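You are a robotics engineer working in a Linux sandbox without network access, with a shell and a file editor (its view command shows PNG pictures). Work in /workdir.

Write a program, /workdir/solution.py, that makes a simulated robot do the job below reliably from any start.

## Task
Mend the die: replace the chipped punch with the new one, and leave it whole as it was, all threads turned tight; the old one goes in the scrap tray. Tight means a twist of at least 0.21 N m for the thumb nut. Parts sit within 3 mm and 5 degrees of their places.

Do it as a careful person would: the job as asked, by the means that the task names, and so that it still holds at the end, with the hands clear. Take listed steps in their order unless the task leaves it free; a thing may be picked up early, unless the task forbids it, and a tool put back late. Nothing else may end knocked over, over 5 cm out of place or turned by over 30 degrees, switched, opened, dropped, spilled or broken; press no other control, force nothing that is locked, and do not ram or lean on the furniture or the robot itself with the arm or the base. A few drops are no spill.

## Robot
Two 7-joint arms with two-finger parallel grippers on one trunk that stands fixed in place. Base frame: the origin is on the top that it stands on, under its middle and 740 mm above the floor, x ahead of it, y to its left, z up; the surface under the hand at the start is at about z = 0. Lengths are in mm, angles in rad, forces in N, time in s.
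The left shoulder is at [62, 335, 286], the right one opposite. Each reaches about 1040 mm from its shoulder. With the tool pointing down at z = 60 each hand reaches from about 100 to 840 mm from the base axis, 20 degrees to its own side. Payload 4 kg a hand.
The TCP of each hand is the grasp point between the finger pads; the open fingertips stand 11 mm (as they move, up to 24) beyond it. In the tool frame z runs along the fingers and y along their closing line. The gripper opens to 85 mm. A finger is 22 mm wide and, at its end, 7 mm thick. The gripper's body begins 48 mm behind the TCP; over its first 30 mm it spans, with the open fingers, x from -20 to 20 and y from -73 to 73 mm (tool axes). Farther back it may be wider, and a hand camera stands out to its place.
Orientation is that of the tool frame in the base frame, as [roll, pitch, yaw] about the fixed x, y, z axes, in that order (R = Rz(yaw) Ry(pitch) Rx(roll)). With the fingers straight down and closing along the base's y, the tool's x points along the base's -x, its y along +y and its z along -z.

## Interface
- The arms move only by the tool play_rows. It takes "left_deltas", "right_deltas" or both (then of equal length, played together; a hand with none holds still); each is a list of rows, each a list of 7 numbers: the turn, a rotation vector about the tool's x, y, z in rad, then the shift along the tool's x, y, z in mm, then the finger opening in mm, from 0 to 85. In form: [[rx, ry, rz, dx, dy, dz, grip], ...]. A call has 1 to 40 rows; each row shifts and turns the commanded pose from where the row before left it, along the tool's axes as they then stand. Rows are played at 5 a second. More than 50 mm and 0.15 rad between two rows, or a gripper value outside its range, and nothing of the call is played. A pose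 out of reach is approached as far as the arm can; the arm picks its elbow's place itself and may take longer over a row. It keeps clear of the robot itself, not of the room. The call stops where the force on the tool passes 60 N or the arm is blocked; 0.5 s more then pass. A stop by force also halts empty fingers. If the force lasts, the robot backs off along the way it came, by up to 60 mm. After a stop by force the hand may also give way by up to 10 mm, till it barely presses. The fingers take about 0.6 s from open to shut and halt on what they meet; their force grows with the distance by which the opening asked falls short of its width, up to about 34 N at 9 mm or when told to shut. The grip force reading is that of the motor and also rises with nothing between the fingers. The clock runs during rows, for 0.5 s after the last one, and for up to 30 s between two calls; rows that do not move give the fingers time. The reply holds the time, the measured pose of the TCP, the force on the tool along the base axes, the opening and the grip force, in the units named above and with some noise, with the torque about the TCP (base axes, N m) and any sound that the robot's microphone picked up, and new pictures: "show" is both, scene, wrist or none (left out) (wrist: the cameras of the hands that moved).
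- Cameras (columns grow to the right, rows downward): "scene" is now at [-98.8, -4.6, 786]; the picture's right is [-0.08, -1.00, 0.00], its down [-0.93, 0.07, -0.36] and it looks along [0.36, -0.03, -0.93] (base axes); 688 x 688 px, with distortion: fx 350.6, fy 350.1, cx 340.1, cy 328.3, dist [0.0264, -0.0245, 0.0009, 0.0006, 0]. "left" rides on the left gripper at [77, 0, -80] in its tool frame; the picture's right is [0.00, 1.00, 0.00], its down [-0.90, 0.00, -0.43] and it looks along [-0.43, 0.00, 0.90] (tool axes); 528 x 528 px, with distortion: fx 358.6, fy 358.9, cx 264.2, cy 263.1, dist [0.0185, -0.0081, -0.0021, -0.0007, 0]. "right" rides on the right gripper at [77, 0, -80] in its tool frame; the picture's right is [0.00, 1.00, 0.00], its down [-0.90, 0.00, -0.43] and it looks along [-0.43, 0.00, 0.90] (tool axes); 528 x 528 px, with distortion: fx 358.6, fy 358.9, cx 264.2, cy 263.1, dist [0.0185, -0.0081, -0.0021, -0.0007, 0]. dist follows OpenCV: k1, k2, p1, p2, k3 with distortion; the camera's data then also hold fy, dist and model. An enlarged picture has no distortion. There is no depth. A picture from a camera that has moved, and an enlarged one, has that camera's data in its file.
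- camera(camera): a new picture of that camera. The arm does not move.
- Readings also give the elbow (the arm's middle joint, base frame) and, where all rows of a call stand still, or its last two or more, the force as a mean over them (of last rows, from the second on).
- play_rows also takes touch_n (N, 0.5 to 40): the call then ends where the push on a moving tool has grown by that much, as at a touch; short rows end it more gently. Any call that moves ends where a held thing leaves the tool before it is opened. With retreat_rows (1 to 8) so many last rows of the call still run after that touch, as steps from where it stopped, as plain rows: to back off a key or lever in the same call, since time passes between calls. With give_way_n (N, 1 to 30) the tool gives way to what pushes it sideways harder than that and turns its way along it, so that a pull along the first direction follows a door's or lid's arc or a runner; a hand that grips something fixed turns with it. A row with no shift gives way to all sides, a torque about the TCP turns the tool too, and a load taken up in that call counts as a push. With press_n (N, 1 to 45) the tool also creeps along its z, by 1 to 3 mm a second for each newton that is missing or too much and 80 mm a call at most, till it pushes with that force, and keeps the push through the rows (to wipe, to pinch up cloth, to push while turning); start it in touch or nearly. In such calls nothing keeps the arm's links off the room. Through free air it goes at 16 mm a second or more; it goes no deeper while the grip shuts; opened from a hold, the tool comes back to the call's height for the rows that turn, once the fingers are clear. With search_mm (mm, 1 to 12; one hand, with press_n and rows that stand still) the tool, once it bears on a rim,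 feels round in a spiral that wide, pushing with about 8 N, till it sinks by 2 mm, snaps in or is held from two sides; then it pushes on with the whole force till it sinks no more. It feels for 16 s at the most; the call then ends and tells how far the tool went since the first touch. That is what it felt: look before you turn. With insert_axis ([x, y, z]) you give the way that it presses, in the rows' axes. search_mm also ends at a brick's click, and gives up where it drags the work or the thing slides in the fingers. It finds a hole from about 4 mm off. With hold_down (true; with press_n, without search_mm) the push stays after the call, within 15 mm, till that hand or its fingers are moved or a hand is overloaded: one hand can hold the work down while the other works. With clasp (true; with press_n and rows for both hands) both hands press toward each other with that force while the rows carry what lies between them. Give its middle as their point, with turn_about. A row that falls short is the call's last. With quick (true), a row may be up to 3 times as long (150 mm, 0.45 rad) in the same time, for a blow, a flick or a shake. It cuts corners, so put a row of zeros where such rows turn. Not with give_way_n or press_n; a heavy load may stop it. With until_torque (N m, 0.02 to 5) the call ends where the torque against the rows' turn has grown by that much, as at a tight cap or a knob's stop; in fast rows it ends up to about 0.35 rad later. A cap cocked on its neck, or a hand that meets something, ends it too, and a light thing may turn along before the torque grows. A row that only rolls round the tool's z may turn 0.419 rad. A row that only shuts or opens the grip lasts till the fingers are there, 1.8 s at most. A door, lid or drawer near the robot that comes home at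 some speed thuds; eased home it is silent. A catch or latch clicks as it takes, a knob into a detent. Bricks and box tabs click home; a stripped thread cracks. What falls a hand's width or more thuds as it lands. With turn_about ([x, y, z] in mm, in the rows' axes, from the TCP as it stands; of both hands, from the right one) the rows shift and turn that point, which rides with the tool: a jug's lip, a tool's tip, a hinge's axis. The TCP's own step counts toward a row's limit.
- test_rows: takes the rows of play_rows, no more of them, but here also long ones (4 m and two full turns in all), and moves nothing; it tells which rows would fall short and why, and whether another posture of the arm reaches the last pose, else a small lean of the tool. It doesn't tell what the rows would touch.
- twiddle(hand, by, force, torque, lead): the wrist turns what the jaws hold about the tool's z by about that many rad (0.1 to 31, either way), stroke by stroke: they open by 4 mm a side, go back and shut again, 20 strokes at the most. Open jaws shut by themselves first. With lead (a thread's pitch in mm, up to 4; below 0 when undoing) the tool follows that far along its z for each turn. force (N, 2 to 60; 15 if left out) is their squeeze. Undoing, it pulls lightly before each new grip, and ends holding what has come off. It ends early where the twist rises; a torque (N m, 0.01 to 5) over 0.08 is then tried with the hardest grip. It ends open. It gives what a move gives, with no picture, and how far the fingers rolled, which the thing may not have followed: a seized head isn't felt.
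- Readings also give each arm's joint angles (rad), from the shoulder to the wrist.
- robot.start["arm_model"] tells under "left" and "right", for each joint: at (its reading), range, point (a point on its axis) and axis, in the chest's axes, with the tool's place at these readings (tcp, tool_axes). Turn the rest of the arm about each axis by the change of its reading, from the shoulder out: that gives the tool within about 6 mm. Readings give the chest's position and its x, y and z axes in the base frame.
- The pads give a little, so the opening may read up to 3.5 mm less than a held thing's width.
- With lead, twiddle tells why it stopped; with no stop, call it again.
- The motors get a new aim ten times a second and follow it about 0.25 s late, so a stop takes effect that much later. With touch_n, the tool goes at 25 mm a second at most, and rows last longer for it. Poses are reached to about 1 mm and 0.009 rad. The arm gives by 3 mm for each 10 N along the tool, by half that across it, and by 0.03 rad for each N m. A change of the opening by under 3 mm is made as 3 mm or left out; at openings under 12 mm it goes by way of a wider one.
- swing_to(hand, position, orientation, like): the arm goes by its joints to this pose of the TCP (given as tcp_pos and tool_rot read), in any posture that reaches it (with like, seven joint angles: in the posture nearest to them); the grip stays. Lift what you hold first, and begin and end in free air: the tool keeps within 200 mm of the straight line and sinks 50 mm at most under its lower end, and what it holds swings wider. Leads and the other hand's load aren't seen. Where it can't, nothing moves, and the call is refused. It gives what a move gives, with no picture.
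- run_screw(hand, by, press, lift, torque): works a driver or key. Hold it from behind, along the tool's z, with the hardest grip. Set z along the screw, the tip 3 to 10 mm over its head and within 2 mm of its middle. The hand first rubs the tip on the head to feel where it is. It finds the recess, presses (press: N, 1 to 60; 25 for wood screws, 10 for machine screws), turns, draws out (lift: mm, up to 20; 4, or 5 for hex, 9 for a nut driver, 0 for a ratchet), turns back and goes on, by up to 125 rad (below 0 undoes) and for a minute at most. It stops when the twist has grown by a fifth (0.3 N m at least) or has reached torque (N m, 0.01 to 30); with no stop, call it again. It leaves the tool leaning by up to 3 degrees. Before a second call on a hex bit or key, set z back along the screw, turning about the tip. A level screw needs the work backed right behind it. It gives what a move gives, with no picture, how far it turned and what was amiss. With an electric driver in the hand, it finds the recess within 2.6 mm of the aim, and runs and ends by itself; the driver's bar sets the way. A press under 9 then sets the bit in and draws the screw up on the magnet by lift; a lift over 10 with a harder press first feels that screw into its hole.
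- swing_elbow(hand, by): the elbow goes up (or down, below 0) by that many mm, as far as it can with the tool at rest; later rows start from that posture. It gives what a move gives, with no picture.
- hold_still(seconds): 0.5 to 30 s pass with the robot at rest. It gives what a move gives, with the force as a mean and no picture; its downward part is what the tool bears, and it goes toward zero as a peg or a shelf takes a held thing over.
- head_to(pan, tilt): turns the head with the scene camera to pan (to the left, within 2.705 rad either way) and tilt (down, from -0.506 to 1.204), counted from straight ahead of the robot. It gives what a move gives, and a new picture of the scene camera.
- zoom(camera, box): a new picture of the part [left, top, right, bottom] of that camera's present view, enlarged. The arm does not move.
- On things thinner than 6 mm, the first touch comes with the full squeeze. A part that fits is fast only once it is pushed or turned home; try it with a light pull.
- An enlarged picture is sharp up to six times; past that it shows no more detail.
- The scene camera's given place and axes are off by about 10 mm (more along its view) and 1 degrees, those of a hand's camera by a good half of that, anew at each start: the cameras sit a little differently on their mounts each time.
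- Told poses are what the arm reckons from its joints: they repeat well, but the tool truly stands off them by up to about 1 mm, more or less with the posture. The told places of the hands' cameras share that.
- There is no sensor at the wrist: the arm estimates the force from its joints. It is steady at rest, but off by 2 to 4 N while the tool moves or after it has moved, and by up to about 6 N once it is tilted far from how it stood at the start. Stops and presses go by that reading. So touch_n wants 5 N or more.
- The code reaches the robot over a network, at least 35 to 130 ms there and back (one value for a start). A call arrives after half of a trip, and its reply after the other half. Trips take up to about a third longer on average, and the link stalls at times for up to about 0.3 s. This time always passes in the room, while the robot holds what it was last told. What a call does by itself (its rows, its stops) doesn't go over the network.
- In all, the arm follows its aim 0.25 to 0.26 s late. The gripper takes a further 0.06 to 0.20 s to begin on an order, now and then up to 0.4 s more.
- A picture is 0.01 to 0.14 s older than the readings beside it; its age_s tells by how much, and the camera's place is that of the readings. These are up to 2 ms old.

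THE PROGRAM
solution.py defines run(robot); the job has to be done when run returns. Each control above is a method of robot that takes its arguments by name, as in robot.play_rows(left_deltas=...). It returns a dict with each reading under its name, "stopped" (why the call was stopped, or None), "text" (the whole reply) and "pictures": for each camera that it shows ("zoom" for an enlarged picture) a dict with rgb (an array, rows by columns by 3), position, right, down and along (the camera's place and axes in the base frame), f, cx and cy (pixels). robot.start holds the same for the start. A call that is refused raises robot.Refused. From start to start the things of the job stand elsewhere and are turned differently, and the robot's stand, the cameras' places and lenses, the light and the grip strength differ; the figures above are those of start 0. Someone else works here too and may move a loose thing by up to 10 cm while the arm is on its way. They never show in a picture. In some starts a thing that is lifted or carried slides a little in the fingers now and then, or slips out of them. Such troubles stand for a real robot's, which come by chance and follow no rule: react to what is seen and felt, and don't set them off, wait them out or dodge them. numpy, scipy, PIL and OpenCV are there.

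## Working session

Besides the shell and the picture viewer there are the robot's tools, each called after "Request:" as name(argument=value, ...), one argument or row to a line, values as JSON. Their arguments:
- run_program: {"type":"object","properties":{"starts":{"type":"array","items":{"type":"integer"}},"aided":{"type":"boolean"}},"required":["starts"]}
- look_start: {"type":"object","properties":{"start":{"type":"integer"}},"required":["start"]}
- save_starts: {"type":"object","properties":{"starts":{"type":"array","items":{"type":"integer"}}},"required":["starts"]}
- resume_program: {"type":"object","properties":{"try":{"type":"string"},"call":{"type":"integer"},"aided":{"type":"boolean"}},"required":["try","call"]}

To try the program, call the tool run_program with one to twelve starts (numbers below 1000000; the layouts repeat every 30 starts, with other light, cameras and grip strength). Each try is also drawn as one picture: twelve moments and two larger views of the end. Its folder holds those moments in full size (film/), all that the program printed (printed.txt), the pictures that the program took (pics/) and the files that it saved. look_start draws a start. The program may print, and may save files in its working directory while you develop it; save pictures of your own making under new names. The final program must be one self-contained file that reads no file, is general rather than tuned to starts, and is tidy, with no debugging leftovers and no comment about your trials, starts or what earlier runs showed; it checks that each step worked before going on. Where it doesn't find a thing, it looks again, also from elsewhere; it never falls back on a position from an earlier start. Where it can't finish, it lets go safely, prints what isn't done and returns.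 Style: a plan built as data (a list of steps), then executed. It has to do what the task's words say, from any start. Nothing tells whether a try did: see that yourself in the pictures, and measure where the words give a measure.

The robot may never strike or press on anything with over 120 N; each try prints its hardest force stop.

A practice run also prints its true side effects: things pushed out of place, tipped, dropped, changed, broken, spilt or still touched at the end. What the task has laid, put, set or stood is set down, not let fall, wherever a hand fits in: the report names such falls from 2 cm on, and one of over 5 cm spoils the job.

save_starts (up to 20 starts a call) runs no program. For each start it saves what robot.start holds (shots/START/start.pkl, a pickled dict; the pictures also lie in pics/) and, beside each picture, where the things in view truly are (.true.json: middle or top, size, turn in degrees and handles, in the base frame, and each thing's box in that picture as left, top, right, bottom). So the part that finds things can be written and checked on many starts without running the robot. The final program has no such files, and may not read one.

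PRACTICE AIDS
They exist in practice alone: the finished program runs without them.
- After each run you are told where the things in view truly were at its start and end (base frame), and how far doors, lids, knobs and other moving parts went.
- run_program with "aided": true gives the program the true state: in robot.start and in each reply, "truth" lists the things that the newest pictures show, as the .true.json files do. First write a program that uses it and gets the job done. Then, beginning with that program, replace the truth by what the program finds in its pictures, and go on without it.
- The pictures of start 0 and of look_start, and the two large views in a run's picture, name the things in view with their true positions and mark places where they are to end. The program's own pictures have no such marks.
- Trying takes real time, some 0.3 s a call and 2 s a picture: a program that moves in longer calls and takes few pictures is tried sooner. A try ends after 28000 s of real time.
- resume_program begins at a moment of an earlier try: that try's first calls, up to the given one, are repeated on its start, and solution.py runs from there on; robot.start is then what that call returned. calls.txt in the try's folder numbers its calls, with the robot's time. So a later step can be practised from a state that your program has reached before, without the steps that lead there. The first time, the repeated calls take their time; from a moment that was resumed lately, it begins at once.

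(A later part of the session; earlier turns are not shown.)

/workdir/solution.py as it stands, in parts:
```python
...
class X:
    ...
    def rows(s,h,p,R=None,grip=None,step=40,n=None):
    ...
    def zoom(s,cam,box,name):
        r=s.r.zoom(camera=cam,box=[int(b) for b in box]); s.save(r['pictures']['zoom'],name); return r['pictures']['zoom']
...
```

Request:
run_program(
  starts=[0,30],
  aided=true,
)

```text
start 0: the program ran to its end; ended at 229 s after 67 calls; force stops 0; side effects: none; picture: runs/008_start0/film.png
truly, at the start (base frame, mm): die base middle [202.0, 14.0, 57.0], turned -140.0 degrees; punch plate middle [202.0, 14.0, 65.0], turned -140.0 degrees; punch middle [230.0, -116.0, 22.0], turned 126.0 degrees; backing plate middle [202.0, 14.0, 79.0], turned -140.0 degrees; shank plate middle [202.0, 14.0, 106.0], turned -140.0 degrees; thumb nut middle [242.0, 47.0, 105.0], turned -140.0 degrees; thumb nut middle [162.0, -19.0, 105.0], turned -140.0 degrees; scrap tray top [123.0, -172.0, 4.0], turned -17.0 degrees; leaflet middle [510.0, -52.0, 133.0], turned -104.0 degrees
truly, at the end (base frame, mm): die base middle [236.0, -27.0, 57.0], turned -126.0 degrees; die spring middle [267.0, 15.0, 40.0], turned -126.0 degrees; die spring middle [206.0, -69.0, 40.0], turned -126.0 degrees; punch plate middle [237.0, -27.0, 65.0], turned -126.0 degrees; punch middle [195.0, -187.0, 6.0], turned -21.0 degrees; backing plate middle [237.0, -27.0, 79.0], turned -126.0 degrees; shank plate middle [237.0, -27.0, 106.0], turned -126.0 degrees; thumb nut middle [267.0, 15.0, 107.0], turned -12.0 degrees; thumb nut middle [328.0, -130.0, 8.0], turned -95.0 degrees; scrap tray top [123.0, -172.0, 4.0], turned -17.0 degrees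; leaflet middle [510.0, -52.0, 133.0], turned -104.0 degrees; scrap tray middle [123.0, -172.0, 13.0], turned -17.0 degrees
8, -0.838, 1.126, -1.232] None
stroke 5 569 |t 190.2 [241.4, 48.4, 131.8] [-3.139, -0.005, -0.923] F [1.5, 0.3, -0.4] T [0.24, -0.03, 0.09] gap 37.3 0.1 q [1.885, 0.763, 1.225, 1.887, -0.808, 1.103, -1.258] None
stroke 6 585 |t 200.4 [241.9, 47.9, 133.5] [-3.137, -0.005, -0.92] F [1.2, 0.2, 0.1] T [0.19, -0.09, 0.01] gap 37.3 0.1 q [1.908, 0.794, 1.286, 1.89, -0.845, 1.141, -1.22] None
stroke 7 601 |t 210.7 [241.7, 48.0, 135.4] [-3.137, -0.003, -0.92] F [1.0, 0.0, -0.5] T [0.15, 0.16, -0.06] gap 37.3 0.1 q [1.915, 0.803, 1.307, 1.888, -0.857, 1.159, -1.206] None
stroke 8 605 |t 216.3 [242.1, 48.0, 136.5] [-3.142, 0.0, -1.499] F [2.7, -0.1, 0.2] T [0.26, 0.22, 0.02] gap 20.5 0.0 q [0.358, 1.194, -1.651, 1.827, 1.187, 1.55, 2.587] None
go [242.1  48.  166.5] |t 218.4 [241.7, 47.9, 166.6] [-3.136, -0.007, -1.499] F [2.0, 0.1, -2.3] T [0.01, 0.15, 0.15] gap 20.5 0.0 q [0.36, 1.14, -1.682, 1.784, 1.129, 1.59, 2.615] None
[{'name': 'thumb nut', 'centre': [267.0, 15.0, 107.0], 'size': [30.0, 30.0, 15.0], 'yaw': -12.0, 'tilt': 0, 'foot_top_z': [100.0, 115.0]}, {'name': 'thumb nut', 'centre': [328.0, -130.0, 8.0], 'size': [30.0, 30.0, 15.0], 'yaw': -95.0, 'tilt': 0, 'foot_top_z': [0.0, 15.0]}]
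go [ 330. -200.  165.] |t 221.6 [329.5, -199.0, 163.7] [3.135, 0.002, -2.444] F [0.7, 0.4, -1.4] T [0.15, -0.11, 0.03] gap 20.5 0.0 q [-0.476, 1.079, -1.829, 2.15, 1.021, 1.494, 2.121] None
go [ 330. -200.   32.] |t 223.7 [330.6, -200.9, 32.2] [3.14, -0.002, -2.447] F [1.7, 0.4, -0.1] T [0.14, 0.16, 0.18] gap 20.5 0.1 q [-0.386, 1.295, -1.51, 2.304, 1.4, 1.342, 1.948] None
go [ 330. -200.   20.] |t 225.2 [330.4, -201.0, 24.2] [3.141, -0.002, -2.447] F [1.1, -0.2, 2.0] T [0.29, 0.06, 0.12] gap 20.5 0.1 q [-0.38, 1.309, -1.489, 2.309, 1.426, 1.335, 1.937] stopped in row 4 (right hand): the force on the tool changed by as much as was asked; the commanded pose now lies on the row's line, as far along as the tool got
go [ 330.4 -201.    24.2] |t 226.6 [330.5, -201.0, 24.2] [-3.136, 0.003, -2.438] F [1.6, -0.8, -0.2] T [0.39, 0.07, 0.21] gap 42.3 0.1 q [-0.377, 1.306, -1.487, 2.316, 1.435, 1.335, 1.934] None
go [ 330. -200.   60.] |t 227.4 [329.1, -199.7, 60.2] [-3.141, -0.002, -2.445] F [1.4, -0.8, -1.6] T [0.13, 0.1, 0.09] gap 42.3 0.0 q [-0.4, 1.229, -1.571, 2.286, 1.307, 1.349, 1.981] None
go [ 330. -200.  170.] |t 229.2 [330.5, -200.3, 169.5] [-3.142, -0.002, -2.447] F [1.8, 0.8, -1.8] T [0.18, 0.08, -0.1] gap 42.3 0.2 q [-0.485, 1.054, -1.826, 2.14, 1.004, 1.489, 2.138] None

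start 30: the program ran to its end; ended at 221 s after 68 calls; force stops 0; side effects: none; picture: runs/008_start30/film.png
truly, at the start (base frame, mm): die base middle [202.0, 14.0, 57.0], turned -140.0 degrees; punch plate middle [202.0, 14.0, 65.0], turned -140.0 degrees; punch middle [230.0, -116.0, 22.0], turned 126.0 degrees; backing plate middle [202.0, 14.0, 79.0], turned -140.0 degrees; shank plate middle [202.0, 14.0, 106.0], turned -140.0 degrees; thumb nut middle [242.0, 47.0, 105.0], turned -140.0 degrees; thumb nut middle [162.0, -19.0, 105.0], turned -140.0 degrees; scrap tray top [123.0, -172.0, 4.0], turned -17.0 degrees; leaflet middle [510.0, -52.0, 133.0], turned -104.0 degrees
truly, at the end (base frame, mm): die base middle [202.0, 13.0, 57.0], turned -140.0 degrees; punch plate middle [202.0, 13.0, 65.0], turned -140.0 degrees; punch middle [230.0, -116.0, 22.0], turned 126.0 degrees; backing plate middle [202.0, 13.0, 79.0], turned -140.0 degrees; shank plate middle [202.0, 13.0, 106.0], turned -140.0 degrees; thumb nut middle [330.0, -200.0, 8.0], turned -138.0 degrees; thumb nut middle [329.0, -131.0, 8.0], turned -157.0 degrees; scrap tray top [123.0, -172.0, 4.0], turned -17.0 degrees; leaflet middle [510.0, -52.0, 133.0], turned -104.0 degrees; scrap tray middle [123.0, -172.0, 13.0], turned -17.0 degrees
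86, 1.152, -1.021] None
stroke 5 667 |t 183.5 [240.8, 48.2, 133.1] [3.14, -0.005, -0.733] F [1.5, -1.1, -0.5] T [-0.03, 0.22, -0.04] gap 36.4 0.0 q [1.908, 0.801, 1.292, 1.885, -0.85, 1.154, -1.03] None
stroke 6 704 |t 193.5 [240.6, 47.7, 133.5] [-3.14, -0.003, -0.731] F [0.7, -0.9, -0.1] T [0.04, 0.1, -0.07] gap 36.9 0.1 q [1.909, 0.798, 1.292, 1.89, -0.848, 1.148, -1.026] None
stroke 7 742 |t 203.4 [241.1, 47.4, 135.3] [3.142, -0.005, -0.731] F [1.2, -1.2, 0.9] T [0.0, 0.16, 0.02] gap 36.9 0.1 q [1.909, 0.792, 1.288, 1.888, -0.841, 1.148, -1.033] None
stroke 8 780 |t 208.7 [241.1, 48.1, 136.6] [3.141, -0.002, -1.314] F [1.6, -0.4, -0.4] T [-0.2, 0.12, 0.06] gap 30.0 39.5 q [0.367, 1.23, -1.691, 1.827, 1.21, 1.597, 2.751] None
go [241.1  48.1 166.6] |t 210.7 [240.5, 47.4, 167.0] [-3.141, -0.002, -1.316] F [0.5, -1.0, -1.0] T [-0.04, 0.06, 0.03] gap 30.0 39.8 q [0.363, 1.178, -1.726, 1.787, 1.152, 1.63, 2.775] None
[{'name': 'thumb nut', 'centre': [241.0, 47.0, 145.0], 'size': [30.0, 30.0, 15.0], 'yaw': -74.0, 'tilt': 2, 'foot_top_z': [137.0, 153.0]}, {'name': 'thumb nut', 'centre': [329.0, -131.0, 8.0], 'size': [30.0, 30.0, 15.0], 'yaw': -157.0, 'tilt': 0, 'foot_top_z': [0.0, 15.0]}]
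go [ 330. -200.  165.] |t 213.2 [331.0, -199.8, 165.3] [-3.136, -0.003, -2.442] F [0.2, 0.2, -0.8] T [-0.22, 0.01, 0.12] gap 30.0 39.8 q [-0.464, 1.086, -1.836, 2.145, 1.025, 1.518, 2.112] None
go [ 330. -200.   32.] |t 215.4 [330.4, -198.9, 32.6] [-3.14, 0.002, -2.443] F [-0.4, -1.8, -1.3] T [0.15, -0.2, 0.12] gap 30.0 39.4 q [-0.379, 1.312, -1.529, 2.306, 1.407, 1.37, 1.936] None
go [ 330. -200.   20.] |t 216.5 [330.4, -199.2, 29.8] [-3.14, 0.0, -2.442] F [1.1, -1.4, -0.2] T [0.07, 0.12, 0.1] gap 30.0 39.7 q [-0.377, 1.316, -1.52, 2.307, 1.414, 1.367, 1.936] stopped in row 3 (right hand): the force on the tool changed by as much as was asked; the commanded pose now lies on the row's line, as far along as the tool got
go [ 330.4 -199.2   29.8] |t 218.6 [330.5, -199.2, 29.8] [-3.14, 0.0, -2.442] F [1.5, -1.0, -0.8] T [0.07, 0.13, 0.1] gap 42.0 0.1 q [-0.377, 1.316, -1.52, 2.307, 1.415, 1.367, 1.936] None
go [ 330. -200.   60.] |t 219.3 [329.2, -199.7, 60.4] [3.133, 0.005, -2.442] F [0.2, -0.5, -1.1] T [-0.14, 0.07, 0.05] gap 42.0 0.1 q [-0.41, 1.255, -1.595, 2.292, 1.316, 1.372, 1.981] None
go [ 330. -200.  170.] |t 220.7 [329.5, -200.4, 169.1] [-3.14, 0.002, -2.45] F [1.2, 0.4, -0.9] T [-0.21, 0.03, 0.13] gap 42.0 0.0 q [-0.48, 1.068, -1.84, 2.145, 1.011, 1.504, 2.117] None
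```

```bash
cd /workdir/runs; for d in 008*; do echo $d; cut -c1-250 $d/printed.txt | sed 's/, /,/g'; done
```

```text
008_start0
var 0 350.6
go [400 250 330] |t 2.4 [400.7,249.9,329.7] [3.142,0.0,-3.138] F [-0.7,-0.2,1.2] T [0.1,-0.06,-0.04] gap 85.1 0.0 q [-0.035,0.113,-0.295,1.67,0.033,1.361,2.873] None
go [202.  14. 200.] |t 6.0 [203.6,14.2,201.0] [-3.141,-0.004,-2.441] F [0.7,0.0,-1.5] T [0.09,0.04,0.14] gap 60.5 0.0 q [0.386,0.525,-1.133,1.874,0.534,1.093,2.114] None
zero |t 7.6 [202.6,14.3,200.9] [-3.141,-0.004,-2.441] F [1.7,0.3,0.0] T [0.08,0.2,0.19] gap 60.5 0.1 q [0.387,0.524,-1.133,1.876,0.534,1.093,2.11] None
zero |t 8.4 [202.7,14.3,201.0] [-3.141,-0.004,-2.441] F [1.6,0.1,-0.1] T [0.1,0.18,0.19] gap 60.5 0.0 q [0.387,0.524,-1.133,1.876,0.534,1.093,2.11] None
step0.3 |t 9.3 [202.7,14.3,201.0] [-3.141,-0.004,-2.441] F [1.6,0.1,0.0] T [0.09,0.19,0.2] gap 60.5 0.0 q [0.387,0.524,-1.134,1.876,0.534,1.093,2.11] None
step0.3 |t 10.1 [202.7,14.3,201.0] [-3.141,-0.004,-2.441] F [1.6,0.1,0.0] T [0.09,0.18,0.2] gap 60.5 0.1 q [0.387,0.524,-1.133,1.876,0.534,1.093,2.11] None
step0.3 |t 11.0 [201.9,14.0,200.4] [-3.141,-0.002,-2.441] F [1.3,0.5,-0.6] T [0.03,0.06,0.11] gap 60.5 0.1 q [0.387,0.524,-1.133,1.88,0.534,1.089,2.108] None
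step-0.3 |t 11.8 [201.9,14.0,200.3] [-3.141,-0.004,-2.441] F [1.1,0.5,-0.8] T [0.04,0.04,0.11] gap 60.5 0.1 q [0.387,0.524,-1.133,1.88,0.534,1.089,2.108] None
step-0.3 |t 12.7 [201.9,14.0,200.3] [-3.141,-0.004,-2.441] F [1.1,0.5,-0.9] T [0.03,0.05,0.12] gap 60.5 0.2 q [0.387,0.524,-1.133,1.88,0.534,1.089,2.108] None
step-0.3 |t 13.5 [202.5,14.5,200.2] [-3.141,-0.004,-2.441] F [-0.1,-0.5,0.4] T [0.21,-0.13,0.08] gap 60.5 0.1 q [0.389,0.527,-1.133,1.876,0.536,1.091,2.11] None
go [162.2 -19.4 150. ] |t 14.9 [161.8,-20.0,150.1] [3.138,0.004,-2.444] F [2.3,0.1,0.1] T [0.2,0.41,0.04] gap 42.3 0.0 q [0.445,0.504,-1.093,2.105,0.593,0.876,1.953] None
go [162.2 -19.4 150. ] |t 15.8 [162.2,-18.6,150.3] [-3.136,0.0,-2.445] F [2.0,1.3,0.9] T [-0.08,0.41,0.11] gap 42.3 0.2 q [0.459,0.51,-1.087,2.094,0.595,0.89,1.948] None
roll |t 20.4 [162.1,-18.6,150.0] [-3.136,-0.004,-0.965] F [2.3,0.6,-0.9] T [0.03,0.2,0.03] gap 42.3 0.1 q [2.251,0.712,1.536,2.152,-0.808,1.115,-1.264] None
go [162.2 -19.4 123.3] |t 21.5 [162.6,-20.1,123.3] [3.136,0.002,-0.962] F [0.9,-0.3,1.6] T [0.24,0.19,0.18] gap 42.3 0.2 q [2.189,0.74,1.452,2.19,-0.878,1.059,-1.203] None
go [162.2 -19.4 123.3] |t 22.4 [162.1,-18.5,123.9] [-3.138,-0.002,-0.96] F [0.4,-0.3,0.3] T [0.4,0.0,0.06] gap 42.3 0.1 q [2.201,0.744,1.457,2.189,-0.878,1.056,-1.211] None
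stroke 0 66 |t 32.8 [161.8,-19.1,124.9] [-3.138,-0.002,-0.965] F [0.7,-0.9,-0.7] T [0.27,0.15,0.0] gap 36.8 0.1 q [2.192,0.696,1.41,2.19,-0.841,1.009,-1.26] None
stroke 1 108 |t 42.9 [161.8,-18.7,126.1] [-3.136,-0.003,-0.963] F [0.5,1.0,-0.8] T [-0.14,-0.04,-0.03] gap 37.3 0.0 q [2.206,0.73,1.454,2.187,-0.864,1.049,-1.23] None
stroke 2 143 |t 52.9 [161.1,-18.5,127.7] [-3.14,-0.003,-0.967] F [1.9,-0.4,-1.5] T [0.11,0.01,0.14] gap 36.8 0.0 q [2.206,0.723,1.452,2.183,-0.853,1.049,-1.243] None
stroke 3 185 |t 63.0 [161.7,-18.6,128.9] [-3.138,-0.005,-0.971] F [0.7,-0.6,0.2] T [0.39,0.02,0.12] gap 37.3 0.0 q [2.217,0.757,1.494,2.182,-0.878,1.087,-1.213] None
stroke 4 225 |t 73.1 [162.5,-18.8,129.7] [3.141,0.0,-0.969] F [1.2,0.7,-1.0] T [-0.02,0.04,0.16] gap 37.5 0.1 q [2.206,0.728,1.466,2.18,-0.857,1.065,-1.232] None
stroke 5 264 |t 82.9 [162.0,-18.9,131.8] [-3.138,-0.002,-0.969] F [0.9,-0.5,-1.5] T [0.41,0.11,-0.01] gap 36.8 0.0 q [2.222,0.761,1.513,2.18,-0.878,1.103,-1.206] None
stroke 6 302 |t 92.5 [162.0,-18.6,133.4] [-3.14,0.0,-0.971] F [1.5,-0.4,-1.5] T [0.06,0.07,0.04] gap 37.3 0.0 q [2.222,0.773,1.531,2.176,-0.883,1.124,-1.196] None
stroke 7 335 |t 102.5 [162.1,-18.4,134.3] [-3.138,-0.003,-0.969] F [1.6,1.3,-1.1] T [-0.14,0.21,0.17] gap 36.8 0.1 q [2.224,0.74,1.499,2.175,-0.857,1.089,-1.23] None
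stroke 8 366 |t 107.7 [162.1,-18.4,137.9] [-3.138,0.003,-1.549] F [-0.7,-1.4,1.5] T [0.06,0.01,-0.19] gap 28.8 29.4 q [0.349,0.888,-1.517,2.114,0.986,1.203,2.402] None
go [162.1 -18.4 167.9] |t 109.1 [162.2,-18.1,137.9] [-3.137,0.0,-1.547] F [1.1,-1.4,-1.4] T [0.44,-0.03,0.07] gap 28.8 28.7 q [0.353,0.888,-1.515,2.112,0.984,1.204,2.405] stopped in row 3 (right hand): the force on the tool changed by a
[{'name': 'thumb nut','centre': [242.0,47.0,105.0],'size': [30.0,30.0,15.0],'yaw': -140.0,'tilt': 0,'foot_top_z': [98.0,113.0]},{'name': 'thumb nut','centre': [163.0,-19.0,113.0],'size': [30.0,30.0,15.0],'yaw': -44.0,'tilt': 0,'fo
go [ 330. -130.  165.] |t 111.6 [330.4,-132.1,164.3] [3.138,-0.003,-2.445] F [-0.1,0.2,-0.3] T [0.1,-0.13,-0.06] gap 28.8 28.5 q [-0.293,0.806,-1.506,2.046,0.874,1.204,2.248] None
go [ 330. -130.   32.] |t 113.0 [329.1,-129.4,32.2] [-3.14,0.0,-2.443] F [0.4,0.2,1.8] T [0.13,0.06,0.12] gap 28.8 29.0 q [-0.106,0.997,-1.175,2.194,1.257,0.955,1.97] None
go [ 330. -130.   20.] |t 114.1 [329.4,-129.7,32.1] [-3.14,0.0,-2.443] F [1.7,0.6,0.8] T [0.0,0.24,0.12] gap 28.8 28.2 q [-0.106,0.997,-1.173,2.194,1.257,0.953,1.972] stopped in row 2 (right hand): the force on the tool changed by as mu
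go [ 329.4 -129.7   32.1] |t 115.5 [329.4,-129.7,32.1] [-3.14,0.0,-2.443] F [1.7,0.8,0.3] T [0.01,0.23,0.14] gap 42.3 0.1 q [-0.106,0.997,-1.173,2.194,1.257,0.953,1.972] None
go [ 330. -130.   60.] |t 116.3 [330.0,-129.3,61.1] [3.14,0.0,-2.442] F [1.9,-1.3,-0.9] T [0.27,0.29,-0.23] gap 42.3 0.2 q [-0.147,0.944,-1.243,2.171,1.155,0.991,2.049] None
go [ 330. -130.  170.] |t 117.9 [330.3,-130.6,169.3] [3.138,0.0,-2.442] F [1.8,0.4,-1.6] T [0.05,0.08,-0.13] gap 42.3 0.0 q [-0.295,0.789,-1.506,2.039,0.859,1.203,2.262] None
go [241.8  47.4 150. ] |t 120.6 [243.4,47.0,149.1] [-3.135,0.0,-2.443] F [1.3,-0.2,-0.4] T [0.0,0.12,0.14] gap 42.3 0.0 q [0.38,0.841,-1.271,1.81,0.876,1.196,1.902] None
go [241.8  47.4 150. ] |t 122.2 [241.4,48.1,149.7] [3.138,0.0,-2.449] F [2.1,0.6,-0.4] T [0.06,0.03,0.25] gap 42.3 0.0 q [0.377,0.84,-1.274,1.812,0.873,1.189,1.899] None
roll |t 126.8 [241.3,48.2,150.3] [3.142,0.005,-0.918] F [1.5,0.4,0.1] T [0.17,0.12,0.05] gap 42.3 0.1 q [1.916,0.77,1.312,1.868,-0.819,1.182,-1.23] None
go [241.8  47.4 123.3] |t 128.1 [241.6,46.9,122.6] [3.14,0.004,-0.913] F [2.3,1.0,0.3] T [0.03,0.31,0.2] gap 42.3 0.0 q [1.887,0.805,1.258,1.904,-0.867,1.122,-1.19] None
go [241.8  47.4 123.3] |t 128.9 [242.0,48.6,123.1] [3.141,-0.007,-0.915] F [1.1,1.0,-0.3] T [0.16,0.0,0.11] gap 42.3 0.1 q [1.894,0.81,1.262,1.895,-0.862,1.126,-1.204] None
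stroke 0 473 |t 139.3 [241.8,47.8,125.4] [-3.136,-0.004,-0.922] F [1.2,-0.2,-1.1] T [0.16,0.18,0.01] gap 37.3 0.1 q [1.901,0.808,1.276,1.899,-0.866,1.129,-1.204] None
stroke 1 494 |t 149.4 [241.6,48.5,126.2] [-3.14,-0.006,-0.923] F [1.3,-0.1,-0.9] T [0.27,0.09,-0.05] gap 37.3 0.0 q [1.897,0.805,1.269,1.894,-0.857,1.131,-1.216] None
stroke 2 514 |t 159.4 [242.1,48.1,127.9] [-3.138,-0.005,-0.922] F [0.8,0.7,-0.6] T [0.04,0.09,0.15] gap 37.3 0.1 q [1.908,0.815,1.293,1.894,-0.869,1.147,-1.201] None
stroke 3 532 |t 169.6 [241.4,47.8,129.6] [-3.14,-0.005,-0.92] F [1.9,0.7,-1.4] T [0.03,0.41,0.07] gap 37.3 0.0 q [1.876,0.754,1.204,1.89,-0.799,1.087,-1.264] None
stroke 4 552 |t 180.0 [242.2,48.5,130.6] [-3.139,-0.005,-0.923] F [-0.1,0.1,-1.3] T [0.21,-0.16,0.14] gap 37.3 0.1 q [1.895,0.787,1.26,1.888,-0.838,1.126,-1.232] None
stroke 5 569 |t 190.2 [241.4,48.4,131.8] [-3.139,-0.005,-0.923] F [1.5,0.3,-0.4] T [0.24,-0.03,0.09] gap 37.3 0.1 q [1.885,0.763,1.225,1.887,-0.808,1.103,-1.258] None
stroke 6 585 |t 200.4 [241.9,47.9,133.5] [-3.137,-0.005,-0.92] F [1.2,0.2,0.1] T [0.19,-0.09,0.01] gap 37.3 0.1 q [1.908,0.794,1.286,1.89,-0.845,1.141,-1.22] None
stroke 7 601 |t 210.7 [241.7,48.0,135.4] [-3.137,-0.003,-0.92] F [1.0,0.0,-0.5] T [0.15,0.16,-0.06] gap 37.3 0.1 q [1.915,0.803,1.307,1.888,-0.857,1.159,-1.206] None
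stroke 8 605 |t 216.3 [242.1,48.0,136.5] [-3.142,0.0,-1.499] F [2.7,-0.1,0.2] T [0.26,0.22,0.02] gap 20.5 0.0 q [0.358,1.194,-1.651,1.827,1.187,1.55,2.587] None
go [242.1  48.  166.5] |t 218.4 [241.7,47.9,166.6] [-3.136,-0.007,-1.499] F [2.0,0.1,-2.3] T [0.01,0.15,0.15] gap 20.5 0.0 q [0.36,1.14,-1.682,1.784,1.129,1.59,2.615] None
[{'name': 'thumb nut','centre': [267.0,15.0,107.0],'size': [30.0,30.0,15.0],'yaw': -12.0,'tilt': 0,'foot_top_z': [100.0,115.0]},{'name': 'thumb nut','centre': [328.0,-130.0,8.0],'size': [30.0,30.0,15.0],'yaw': -95.0,'tilt': 0,'foo
go [ 330. -200.  165.] |t 221.6 [329.5,-199.0,163.7] [3.135,0.002,-2.444] F [0.7,0.4,-1.4] T [0.15,-0.11,0.03] gap 20.5 0.0 q [-0.476,1.079,-1.829,2.15,1.021,1.494,2.121] None
go [ 330. -200.   32.] |t 223.7 [330.6,-200.9,32.2] [3.14,-0.002,-2.447] F [1.7,0.4,-0.1] T [0.14,0.16,0.18] gap 20.5 0.1 q [-0.386,1.295,-1.51,2.304,1.4,1.342,1.948] None
go [ 330. -200.   20.] |t 225.2 [330.4,-201.0,24.2] [3.141,-0.002,-2.447] F [1.1,-0.2,2.0] T [0.29,0.06,0.12] gap 20.5 0.1 q [-0.38,1.309,-1.489,2.309,1.426,1.335,1.937] stopped in row 4 (right hand): the force on the tool changed by as
go [ 330.4 -201.    24.2] |t 226.6 [330.5,-201.0,24.2] [-3.136,0.003,-2.438] F [1.6,-0.8,-0.2] T [0.39,0.07,0.21] gap 42.3 0.1 q [-0.377,1.306,-1.487,2.316,1.435,1.335,1.934] None
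go [ 330. -200.   60.] |t 227.4 [329.1,-199.7,60.2] [-3.141,-0.002,-2.445] F [1.4,-0.8,-1.6] T [0.13,0.1,0.09] gap 42.3 0.0 q [-0.4,1.229,-1.571,2.286,1.307,1.349,1.981] None
go [ 330. -200.  170.] |t 229.2 [330.5,-200.3,169.5] [-3.142,-0.002,-2.447] F [1.8,0.8,-1.8] T [0.18,0.08,-0.1] gap 42.3 0.2 q [-0.485,1.054,-1.826,2.14,1.004,1.489,2.138] None
008_start30
var 1 363.6
go [400 250 330] |t 2.4 [399.7,249.8,330.5] [-3.141,0.0,3.141] F [-0.4,0.6,1.1] T [-0.09,0.06,-0.06] gap 85.2 0.2 q [0.086,0.105,-0.159,1.674,0.017,1.365,2.894] None
go [202.  14. 200.] |t 5.3 [201.9,13.4,199.7] [-3.14,-0.003,-2.444] F [1.0,-0.2,0.4] T [-0.26,-0.02,0.03] gap 60.4 0.2 q [0.34,0.6,-1.258,1.88,0.63,1.147,2.007] None
zero |t 6.0 [201.8,13.4,199.7] [3.142,-0.002,-2.444] F [1.3,-0.5,0.1] T [-0.24,0.02,0.01] gap 60.4 0.1 q [0.339,0.599,-1.26,1.88,0.63,1.143,2.005] None
zero |t 6.8 [201.8,13.4,199.7] [3.142,-0.002,-2.444] F [1.1,-0.6,0.2] T [-0.22,0.0,0.02] gap 60.4 0.0 q [0.339,0.599,-1.26,1.88,0.63,1.143,2.005] None
step0.3 |t 7.6 [201.8,13.4,199.7] [3.142,-0.002,-2.444] F [1.1,-0.5,0.1] T [-0.25,-0.01,0.01] gap 60.4 0.0 q [0.339,0.599,-1.26,1.88,0.63,1.143,2.005] None
step0.3 |t 8.4 [201.8,13.4,199.7] [3.142,-0.002,-2.444] F [1.1,-0.6,0.2] T [-0.23,0.0,0.03] gap 60.4 0.0 q [0.339,0.599,-1.26,1.88,0.63,1.143,2.005] None
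step0.3 |t 9.2 [201.8,13.4,199.7] [3.142,-0.002,-2.444] F [1.3,-0.6,0.3] T [-0.21,0.01,0.0] gap 60.4 0.1 q [0.339,0.599,-1.26,1.88,0.63,1.143,2.005] None
step-0.3 |t 9.9 [201.8,13.4,199.7] [3.142,-0.002,-2.444] F [1.2,-0.4,0.1] T [-0.26,0.0,0.01] gap 60.4 0.0 q [0.339,0.599,-1.26,1.88,0.63,1.143,2.005] None
step-0.3 |t 10.7 [201.8,13.4,199.7] [3.142,-0.002,-2.444] F [1.3,-0.6,0.3] T [-0.23,0.03,0.02] gap 60.4 0.1 q [0.339,0.599,-1.26,1.88,0.63,1.143,2.005] None
step-0.3 |t 11.5 [201.8,13.4,199.7] [3.142,-0.002,-2.444] F [1.2,-0.5,0.1] T [-0.23,0.03,0.01] gap 60.4 0.1 q [0.339,0.599,-1.26,1.88,0.63,1.143,2.005] None
go [162.2 -19.4 150. ] |t 12.9 [162.2,-19.2,150.7] [-3.14,0.0,-2.443] F [0.4,-0.6,-0.5] T [-0.24,-0.04,0.05] gap 42.4 0.1 q [0.396,0.581,-1.213,2.094,0.686,0.949,1.847] None
go [162.2 -19.4 150. ] |t 13.7 [162.4,-19.4,149.6] [-3.142,-0.003,-2.443] F [0.7,-1.0,-0.6] T [-0.14,0.0,0.04] gap 42.4 0.1 q [0.396,0.585,-1.211,2.094,0.689,0.946,1.845] None
roll |t 17.9 [162.6,-18.6,150.7] [-3.138,0.004,-0.859] F [0.2,-0.6,0.8] T [-0.11,-0.04,-0.04] gap 42.4 0.0 q [2.251,0.763,1.592,2.154,-0.852,1.173,-1.096] None
go [162.2 -19.4 123.3] |t 18.9 [162.5,-20.1,122.3] [-3.142,0.002,-0.859] F [-0.6,-1.2,0.8] T [0.08,-0.02,-0.02] gap 42.4 0.1 q [2.196,0.756,1.468,2.196,-0.895,1.068,-1.082] None
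go [162.2 -19.4 123.3] |t 19.7 [162.0,-19.3,123.5] [3.14,-0.007,-0.857] F [-0.4,-1.1,-0.1] T [0.02,-0.02,-0.04] gap 42.4 0.0 q [2.204,0.761,1.473,2.187,-0.887,1.075,-1.094] None
stroke 0 66 |t 29.7 [162.0,-18.9,124.8] [-3.141,-0.007,-0.855] F [0.1,-0.9,-0.1] T [0.05,-0.05,0.1] gap 36.9 0.0 q [2.208,0.768,1.485,2.185,-0.888,1.087,-1.089] None
refused row 2 steps farther than a row can; nothing moved
stroke 1 109 |t 39.4 [161.7,-18.9,126.4] [3.141,-0.003,-0.858] F [-0.3,-1.5,-1.4] T [0.02,0.02,0.09] gap 37.2 0.1 q [2.19,0.691,1.407,2.183,-0.831,1.014,-1.162] None
stroke 2 146 |t 49.1 [161.3,-19.0,128.0] [3.14,-0.002,-0.858] F [0.9,-0.7,-0.1] T [0.03,-0.04,0.02] gap 37.2 0.0 q [2.199,0.7,1.428,2.183,-0.836,1.03,-1.154] None
stroke 3 187 |t 59.0 [161.9,-19.4,128.9] [-3.14,-0.003,-0.857] F [1.0,-0.8,0.6] T [-0.06,0.09,-0.05] gap 37.2 0.1 q [2.168,0.613,1.319,2.183,-0.756,0.939,-1.251] None
stroke 4 228 |t 69.0 [161.6,-18.5,130.2] [3.141,-0.005,-0.86] F [0.6,-0.3,0.8] T [0.01,-0.02,0.06] gap 36.9 0.1 q [2.211,0.733,1.473,2.178,-0.857,1.07,-1.127] None
stroke 5 268 |t 78.9 [161.4,-19.2,131.4] [-3.14,-0.005,-0.857] F [1.0,-1.0,0.6] T [0.04,0.02,0.1] gap 36.9 0.1 q [2.224,0.77,1.52,2.178,-0.881,1.112,-1.091] None
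stroke 6 305 |t 88.5 [161.1,-19.1,133.5] [-3.14,-0.005,-0.854] F [1.0,-1.6,-1.2] T [0.23,0.02,0.0] gap 36.9 0.1 q [2.227,0.759,1.517,2.176,-0.869,1.107,-1.1] None
stroke 7 346 |t 98.1 [161.4,-19.2,135.2] [-3.136,-0.003,-0.859] F [-0.4,-1.1,-0.4] T [0.01,-0.17,0.03] gap 37.2 0.0 q [2.234,0.77,1.538,2.176,-0.876,1.124,-1.093] None
stroke 8 386 |t 103.3 [161.8,-18.5,135.9] [3.14,0.0,-1.44] F [-0.2,-0.3,-0.9] T [0.07,-0.02,0.02] gap 29.1 34.8 q [0.387,1.169,-1.763,2.114,1.129,1.518,2.314] None
go [161.8 -18.5 165.9] |t 105.3 [161.5,-19.0,166.4] [3.14,-0.003,-1.442] F [0.4,-2.0,-1.9] T [0.25,-0.15,0.0] gap 29.1 35.0 q [0.375,1.119,-1.815,2.065,1.056,1.557,2.351] None
[{'name': 'thumb nut','centre': [242.0,47.0,105.0],'size': [30.0,30.0,15.0],'yaw': -140.0,'tilt': 0,'foot_top_z': [98.0,113.0]},{'name': 'thumb nut','centre': [162.0,-21.0,144.0],'size': [30.0,30.0,15.0],'yaw': -100.0,'tilt': 0,'f
go [ 330. -130.  165.] |t 107.7 [330.6,-129.8,164.3] [-3.142,-0.002,-2.442] F [-0.5,-0.7,0.5] T [0.03,-0.08,0.13] gap 29.1 34.9 q [-0.237,1.11,-1.785,2.044,1.065,1.539,1.993] None
go [ 330. -130.   32.] |t 109.1 [330.3,-130.0,31.9] [-3.139,-0.002,-2.438] F [0.9,-2.0,0.4] T [0.06,0.22,0.03] gap 29.1 35.1 q [-0.173,1.332,-1.518,2.19,1.405,1.393,1.85] None
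go [ 330. -130.   20.] |t 110.3 [330.5,-129.2,29.4] [3.14,0.003,-2.443] F [0.3,-1.2,1.1] T [-0.02,0.07,0.01] gap 29.1 35.0 q [-0.175,1.335,-1.511,2.194,1.414,1.384,1.841] stopped in row 3 (right hand): the force on the tool changed by a
go [ 330.5 -129.2   29.4] |t 111.6 [330.5,-129.3,29.4] [3.14,0.003,-2.443] F [0.6,-1.1,1.1] T [-0.05,0.06,0.0] gap 42.4 0.0 q [-0.175,1.335,-1.511,2.194,1.415,1.384,1.841] None
go [ 330. -130.   60.] |t 112.4 [330.3,-130.3,60.9] [-3.14,-0.004,-2.444] F [-0.6,-2.3,1.0] T [0.18,0.13,0.11] gap 42.4 0.1 q [-0.187,1.269,-1.571,2.171,1.318,1.405,1.878] None
go [ 330. -130.  170.] |t 113.8 [328.6,-129.7,169.3] [-3.14,0.003,-2.443] F [0.4,0.2,-0.6] T [-0.11,-0.04,0.03] gap 42.4 0.1 q [-0.239,1.1,-1.798,2.046,1.056,1.541,1.986] None
go [241.8  47.4 150. ] |t 115.8 [241.9,47.1,150.0] [-3.138,0.002,-2.443] F [1.6,-0.1,0.5] T [-0.15,0.21,0.04] gap 42.4 0.0 q [0.347,1.082,-1.571,1.812,1.096,1.461,1.707] None
go [241.8  47.4 150. ] |t 116.6 [243.1,47.4,150.0] [3.136,-0.002,-2.445] F [0.6,-0.2,0.8] T [-0.18,0.05,-0.01] gap 42.4 0.0 q [0.34,1.086,-1.574,1.81,1.094,1.457,1.714] None
roll |t 120.7 [242.5,47.8,150.0] [-3.14,0.004,-0.728] F [0.5,0.7,-0.1] T [-0.16,0.02,0.06] gap 42.4 0.0 q [1.913,0.768,1.311,1.869,-0.819,1.178,-1.04] None
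go [241.8  47.4 123.3] |t 121.7 [242.7,47.1,122.7] [-3.142,0.004,-0.723] F [1.0,-1.5,1.3] T [0.07,0.04,-0.02] gap 42.4 0.1 q [1.883,0.803,1.257,1.902,-0.866,1.122,-1.002] None
go [241.8  47.4 123.3] |t 122.5 [241.5,47.4,123.6] [-3.14,-0.005,-0.731] F [0.4,-0.7,0.2] T [0.0,-0.1,0.03] gap 42.4 0.0 q [1.897,0.805,1.265,1.902,-0.862,1.121,-1.019] None
stroke 0 465 |t 133.1 [241.4,47.1,125.7] [-3.14,-0.007,-0.733] F [0.5,-1.3,1.1] T [-0.08,-0.01,0.05] gap 37.2 0.0 q [1.902,0.805,1.271,1.901,-0.859,1.126,-1.023] None
stroke 1 509 |t 143.3 [240.7,48.0,126.2] [3.142,-0.005,-0.733] F [0.3,-0.8,1.0] T [-0.09,-0.02,0.02] gap 37.2 0.1 q [1.866,0.745,1.178,1.894,-0.791,1.068,-1.089] None
stroke 2 550 |t 153.2 [240.6,48.1,128.5] [3.142,-0.004,-0.733] F [1.2,-0.7,-0.3] T [-0.02,0.02,0.06] gap 37.2 0.1 q [1.888,0.775,1.234,1.894,-0.826,1.107,-1.054] None
stroke 3 592 |t 163.4 [240.7,48.1,129.3] [3.138,-0.005,-0.735] F [1.4,-1.5,0.5] T [0.06,0.25,0.06] gap 37.2 0.1 q [1.874,0.754,1.201,1.888,-0.798,1.089,-1.082] None
stroke 4 630 |t 173.4 [240.5,47.8,130.8] [-3.141,-0.005,-0.737] F [0.3,-0.7,-1.0] T [-0.09,0.01,0.09] gap 37.6 0.0 q [1.911,0.81,1.297,1.892,-0.86,1.152,-1.021] None
stroke 5 667 |t 183.5 [240.8,48.2,133.1] [3.14,-0.005,-0.733] F [1.5,-1.1,-0.5] T [-0.03,0.22,-0.04] gap 36.4 0.0 q [1.908,0.801,1.292,1.885,-0.85,1.154,-1.03] None
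stroke 6 704 |t 193.5 [240.6,47.7,133.5] [-3.14,-0.003,-0.731] F [0.7,-0.9,-0.1] T [0.04,0.1,-0.07] gap 36.9 0.1 q [1.909,0.798,1.292,1.89,-0.848,1.148,-1.026] None
stroke 7 742 |t 203.4 [241.1,47.4,135.3] [3.142,-0.005,-0.731] F [1.2,-1.2,0.9] T [0.0,0.16,0.02] gap 36.9 0.1 q [1.909,0.792,1.288,1.888,-0.841,1.148,-1.033] None
stroke 8 780 |t 208.7 [241.1,48.1,136.6] [3.141,-0.002,-1.314] F [1.6,-0.4,-0.4] T [-0.2,0.12,0.06] gap 30.0 39.5 q [0.367,1.23,-1.691,1.827,1.21,1.597,2.751] None
go [241.1  48.1 166.6] |t 210.7 [240.5,47.4,167.0] [-3.141,-0.002,-1.316] F [0.5,-1.0,-1.0] T [-0.04,0.06,0.03] gap 30.0 39.8 q [0.363,1.178,-1.726,1.787,1.152,1.63,2.775] None
[{'name': 'thumb nut','centre': [241.0,47.0,145.0],'size': [30.0,30.0,15.0],'yaw': -74.0,'tilt': 2,'foot_top_z': [137.0,153.0]},{'name': 'thumb nut','centre': [329.0,-131.0,8.0],'size': [30.0,30.0,15.0],'yaw': -157.0,'tilt': 0,'fo
go [ 330. -200.  165.] |t 213.2 [331.0,-199.8,165.3] [-3.136,-0.003,-2.442] F [0.2,0.2,-0.8] T [-0.22,0.01,0.12] gap 30.0 39.8 q [-0.464,1.086,-1.836,2.145,1.025,1.518,2.112] None
go [ 330. -200.   32.] |t 215.4 [330.4,-198.9,32.6] [-3.14,0.002,-2.443] F [-0.4,-1.8,-1.3] T [0.15,-0.2,0.12] gap 30.0 39.4 q [-0.379,1.312,-1.529,2.306,1.407,1.37,1.936] None
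go [ 330. -200.   20.] |t 216.5 [330.4,-199.2,29.8] [-3.14,0.0,-2.442] F [1.1,-1.4,-0.2] T [0.07,0.12,0.1] gap 30.0 39.7 q [-0.377,1.316,-1.52,2.307,1.414,1.367,1.936] stopped in row 3 (right hand): the force on the tool changed by as m
go [ 330.4 -199.2   29.8] |t 218.6 [330.5,-199.2,29.8] [-3.14,0.0,-2.442] F [1.5,-1.0,-0.8] T [0.07,0.13,0.1] gap 42.0 0.1 q [-0.377,1.316,-1.52,2.307,1.415,1.367,1.936] None
go [ 330. -200.   60.] |t 219.3 [329.2,-199.7,60.4] [3.133,0.005,-2.442] F [0.2,-0.5,-1.1] T [-0.14,0.07,0.05] gap 42.0 0.1 q [-0.41,1.255,-1.595,2.292,1.316,1.372,1.981] None
go [ 330. -200.  170.] |t 220.7 [329.5,-200.4,169.1] [-3.14,0.002,-2.45] F [1.2,0.4,-0.9] T [-0.21,0.03,0.13] gap 42.0 0.0 q [-0.48,1.068,-1.84,2.145,1.011,1.504,2.117] None
```

```bash
cd /workdir; cat > dev/kin.py <<'E'
import numpy as np, pickle, re, ast
from scipy.spatial.transform import Rotation as Rot
def skew(a): return np.array([[0,-a[2],a[1]],[a[2],0,-a[0]],[-a[1],a[0],0]])
class Arm:
    def __init__(s,st,h):
        m=st['arm_model'][h]; c=np.array(st['chest position'])
        s.at=np.array(m['at']); s.pt=np.array(m['point'])+c; s.ax=np.array(m['axis']); s.ax/=np.linalg.norm(s.ax,axis=1)[:,None]
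        s.tcp=np.array(m['tcp'])+c; s.R=np.array(m['tool_axes']).T; s.rng=np.array(m['range'])
        s.K=np.array([skew(a) for a in s.ax]); s.K2=s.K@s.K
    def fk(s,q):
        R=np.eye(3);t=np.zeros(3);P=[];A=[]
        d=np.asarray(q)-s.at
        Rs=np.eye(3)+np.sin(d)[:,None,None]*s.K+(1-np.cos(d))[:,None,None]*s.K2
        for i in range(7):
            p=R@s.pt[i]+t;P.append(p);A.append(R@s.ax[i]); R=R@Rs[i]; t=p-R@s.pt[i]
        return R@s.tcp+t,R@s.R,np.array(P),np.array(A)
    def track(s,q,p1,R1,rv=None,W=np.ones(7),n=40):
        q=np.array(q,float);p0,R0,_,_=s.fk(q)
        if rv is None: rv=Rot.from_matrix(R0.T@R1).as_rotvec()
        for t in list(np.linspace(0,1,n+1)[1:])+[1]:
            p,R,P,A=s.fk(q)
            e=np.r_[(p0+(p1-p0)*t-p)/1000,Rot.from_matrix(R0@Rot.from_rotvec(rv*t).as_matrix()@R.T).as_rotvec()]
            J=np.vstack([np.cross(A,(p-P)/1000).T,A.T])*W
            q+=W*(J.T@np.linalg.solve(J@J.T+1e-6*np.eye(6),e))
        return q
if __name__=='__main__':
    np.set_printoptions(precision=3,suppress=True,linewidth=200)
    st=pickle.load(open('shots/0/start.pkl','rb')); a=Arm(st,'right')
    prev=None
    for l in open('runs/008_start0/printed.txt'):
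        m=re.search(r'\|t \S+ (\[.*?\]) (\[.*?\]) .* q (\[.*?\])',l)
        if not m or l.startswith('go [400'):continue
        p,r,q=[np.array(ast.literal_eval(g)) for g in m.groups()]
        R=Rot.from_euler('xyz',r).as_matrix()
        if prev is not None and np.abs(q-prev).max()>0.15:
            rv=None
            if l.startswith('roll'): rv=np.array([0,0,2.85+prev[6]])
            if l.startswith('stroke 8'): rv=np.array([0,0,-5.7])
            print(l[:20],'fkerr',a.fk(q)[0]-p,'\n   real',q-prev,'\n   pred',a.track(prev,p,R,rv)-prev, 'elbow',a.fk(q)[2][3].round())
        prev=q
E
python3 dev/kin.py
```

```text
go [162.2 -19.4 150. fkerr [ 0.276 -0.289 -0.011] 
   real [ 0.056 -0.023  0.04   0.229  0.057 -0.215 -0.157] 
   pred [ 0.057 -0.023  0.041  0.229  0.056 -0.216 -0.158] elbow [ 243. -253.  657.]
roll |t 20.4 [162.1, fkerr [ 0.144 -0.17  -0.083] 
   real [ 1.792  0.202  2.623  0.058 -1.403  0.225 -3.212] 
   pred [ 0.877 -0.234  1.188  0.028 -0.629 -0.142 -4.12 ] elbow [-107. -105.  600.]
stroke 8 366 |t 107. fkerr [ 0.43  -0.319  0.118] 
   real [-1.875  0.148 -3.016 -0.061  1.843  0.114  3.632] 
   pred [-0.95  -0.439 -1.475 -0.035  0.853 -0.389  4.714] elbow [ 367. -231.  556.]
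go [ 330. -130.  165 fkerr [-0.441 -0.071 -0.022] 
   real [-0.646 -0.082  0.009 -0.066 -0.11   0.    -0.157] 
   pred [-0.647 -0.075  0.001 -0.066 -0.102  0.007 -0.166] elbow [ 343. -427.  582.]
go [ 330. -130.   32 fkerr [ 0.039 -0.106  0.252] 
   real [ 0.187  0.191  0.331  0.148  0.383 -0.249 -0.278] 
   pred [ 0.186  0.193  0.33   0.149  0.385 -0.249 -0.278] elbow [ 407. -376.  519.]
go [ 330. -130.  170 fkerr [-0.095 -0.502 -0.26 ] 
   real [-0.148 -0.155 -0.263 -0.132 -0.296  0.212  0.213] 
   pred [-0.149 -0.153 -0.266 -0.132 -0.295  0.213  0.212] elbow [ 338. -426.  587.]
go [241.8  47.4 150. fkerr [ 0.145 -0.143  0.047] 
   real [ 0.675  0.052  0.235 -0.229  0.017 -0.007 -0.36 ] 
   pred [ 0.676  0.05   0.237 -0.229  0.016 -0.009 -0.357] elbow [ 351. -224.  571.]
roll |t 126.8 [241.3 fkerr [-0.196 -0.144 -0.108] 
   real [ 1.539 -0.07   2.586  0.056 -1.692 -0.007 -3.129] 
   pred [ 0.706 -0.392  1.224  0.025 -0.847 -0.332 -3.959] elbow [-31. -47. 584.]
stroke 8 605 |t 216. fkerr [ 0.339  0.138 -0.126] 
   real [-1.557  0.391 -2.958 -0.061  2.044  0.391  3.793] 
   pred [-0.928 -0.324 -1.494 -0.035  0.981 -0.342  4.748] elbow [ 428. -205.  447.]
go [ 330. -200.  165 fkerr [-0.004  0.308  0.21 ] 
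   real [-0.836 -0.061 -0.147  0.366 -0.108 -0.096 -0.494] 
   pred [-0.839 -0.067 -0.143  0.368 -0.109 -0.104 -0.491] elbow [ 381. -511.  490.]
go [ 330. -200.   32 fkerr [-0.191  0.347  0.074] 
   real [ 0.09   0.216  0.319  0.154  0.379 -0.152 -0.173] 
   pred [ 0.089  0.221  0.315  0.154  0.38  -0.145 -0.175] elbow [ 429. -492.  407.]
go [ 330. -200.  170 fkerr [ 0.071  0.08  -0.092] 
   real [-0.085 -0.175 -0.255 -0.146 -0.303  0.14   0.157] 
   pred [-0.084 -0.175 -0.255 -0.147 -0.304  0.142  0.156] elbow [ 375. -511.  499.]
```

```bash
cd /workdir; cat > dev/xlib.py <<'E'
import numpy as np, cv2, pickle, time
from scipy.spatial.transform import Rotation as Rot
from PIL import Image
Z=np.array([0,0,1.])
def down(yaw, lean=0.0):
    c,s=np.cos(yaw),np.sin(yaw)
    return np.array([[c,s,0],[s,-c,0],[0,0,-1.]])@Rot.from_rotvec([0,-lean,0]).as_matrix()
class H:
    def __init__(s,robot,h):
        s.r=robot; s.h=h; s.last=robot.start; s.grip=min(85,s.last[h+'_finger_gap']); s.p,s.R=s.pose(); s.t0=time.time()
    def pose(s): return np.array(s.last[s.h+'_tcp_pos'],float),Rot.from_euler('xyz',s.last[s.h+'_tool_rot']).as_matrix()
    def row(s,p,R,g):
        rv=np.round(Rot.from_matrix(s.R.T@R).as_rotvec(),3); d=np.round(s.R.T@(p-s.p),1)
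        s.p=s.p+s.R@d; s.R=s.R@Rot.from_rotvec(rv).as_matrix(); s.grip=g
        return [*map(float,rv),*map(float,d),float(g)]
    def line(s,p,R=None,grip=None,step=40,n=None,rv=None,rstep=.14):
        p0,R0=s.p,s.R; p=np.array(p,float)
        if rv is None: rv=Rot.from_matrix(R0.T@(R0 if R is None else R)).as_rotvec()
        rv=np.array(rv,float)
        if n is None:n=int(max(1,np.ceil(np.linalg.norm(p-p0)/step),np.ceil(np.linalg.norm(rv)/rstep)))
        return [s.row(p0+(p-p0)*i/n,R0@Rot.from_rotvec(rv*i/n).as_matrix(),s.grip if grip is None else grip) for i in range(1,n+1)]
    def play(s,rows,tag=None,**k):
        s.last=s.r.play_rows(**{s.h+'_deltas':rows},**k)
        if s.last['stopped'] or 'press_n' in k:
            p,R=s.pose()
            if 'touch_n' in k and abs(rows[-1][2])<.01: s.p=np.r_[s.p[:2],p[2]]
            else: s.p,s.R=p,R
        if tag is not None: s.say(tag)
        return s.last
    def go(s,p,R=None,grip=None,step=40,n=None,tag=None,**k): return s.play(s.line(p,R,grip,step,n),tag,**k)
    def fingers(s,g,tag=None): return s.play([s.row(s.p,s.R,g)],tag)
    def say(s,tag=''):
        r=s.last;h=s.h;f=lambda v:' '.join('%g'%a for a in v)
        print(tag,'t%g'%r['t'],'p',f(r[h+'_tcp_pos']),'F',f(r[h+'_contact_force']),'Tz',r[h+'_ft_torque'][2],'g',r[h+'_finger_gap'],r[h+'_grip_force'],(r['stopped'] or '')[:75], r.get('sound',''))
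    def truth(s,*names):
        print('   ',[(t['name'],*t.get('centre',t.get('top')),t['yaw'],t.get('tilt')) for t in s.tr if any(n in t['name'] for n in names)])
    def save(s,r,key,name):
        s.tr=r.get('truth',[]); pic=r['pictures'][key]
        Image.fromarray(pic['rgb']).save(name+'.png'); pickle.dump((pic,{k:v for k,v in s.last.items() if k!='pictures'},s.tr),open(name+'.pkl','wb'))
    def shot(s,name,cam=None): s.save(s.r.camera(camera=cam or s.h),cam or s.h,name)
    def zm(s,P,half,name):
        p,Rr=s.pose(); d=Rr.T@(np.array(P)-p)-[77,0,-80]; al=d@[-.43,0,.9]
        u=np.clip(264+358*d[1]/al,half,528-half); v=np.clip(263+358*(d@[-.9,0,-.43])/al,half,528-half)
        s.save(s.r.zoom(camera=s.h,box=[int(u-half),int(v-half),int(u+half),int(v+half)]),'zoom',name)
E
cat > dev/e6.py <<'E'
def run(robot):
    x=H(robot,'right'); L=H(robot,'left')
    Y=np.radians(-140); R=down(Y); C=np.array([201.8,13.3,0.]); ax=np.array([np.cos(Y),np.sin(Y),0])
    L.go([330,480,330],down(np.pi))
    x.go(C+Z*190,R,grip=60)
    q=lambda:print('Q',x.last['t'],x.last['right_joint angles'])
    q(); x.last=robot.swing_elbow(hand='right',by=300); q(); x.say('elbow')
    x.shot('c0'); x.zm(C+Z*98,140,'c0z')
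    for i,(a,st) in enumerate(((1.6,.15),(1.6,.2),(1.6,.27),(-4.8,.24))):
        x.play(x.line(x.p,rv=[0,0,a],rstep=st+1e-6)); q(); x.zm(C+Z*98,140,'c%dz'%(i+1))
    x.go(C+Z*190,R)
    P1=np.array([300,190,0.]);P2=np.array([150,150,0.])
    for name,P,zg,zb in (('shank',P1,111.7,88),('back',P2,95.2,70)):
        x.go(C+Z*150,R,grip=58); x.shot(name+'_hov'); x.zm(C+Z*(zb+10),160,name+'_hovz')
        x.go(C+Z*zg,R,n=5,touch_n=8,tag=name+' down'); x.fingers(30,'shut'); x.shot(name+'_grip')
        x.go(C+Z*(zg+125-zb),R,step=10,tag='lift'); x.last=robot.hold_still(seconds=.5); x.say('still'); x.shot(name+'_lift'); x.truth(name,'die b')
        x.go(P+Z*(zg+125-zb),R,step=30); x.go(P+Z*(zg-zb+8),R,step=30); x.go(P+Z*(zg-zb-4),R,n=3,touch_n=6,tag='set')
        x.fingers(58); x.go(P+Z*80,R); x.shot(name+'_park');x.truth(name); x.go(P+Z*170,R); x.shot(name+'_parkhigh')
        x.go(C+Z*170,R)
    x.go(C+Z*150,R,grip=30); x.shot('pp'); x.zm(C+Z*80,90,'ppz'); x.truth('punch','pilot')
    print([t for t in x.tr if 'punch' in t['name'] or 'pilot' in t['name']])
    x.shot('sc1','scene')
    x.go(C+Z*96,R,n=6,touch_n=8,tag='punch down'); x.zm(C+Z*80,70,'pplow'); x.fingers(0,'shut')
    x.go(C+Z*135,R,step=8,tag='lift'); x.zm(C+Z*100,90,'old_lift')
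    x.go(C+Z*185,R); x.zm(C+Z*150,90,'old_high'); x.zm(C+Z*70,70,'hole'); x.truth('punch')
    T=np.array([123,-172,0.])+[25,25,0]
    x.go([200,-80,185],R); x.shot('sc2','scene')
    x.last=robot.zoom(camera='scene',box=[320,250,440,370]); x.save(x.last,'zoom','sc2z')
E
cat dev/xlib.py dev/e6.py > solution.py
```

```text
(no output)
```

Request:
resume_program(
  try="runs/008_start30",
  call=68,
  aided=true,
)

```text
refused: call: 1 to 67 in that try
```

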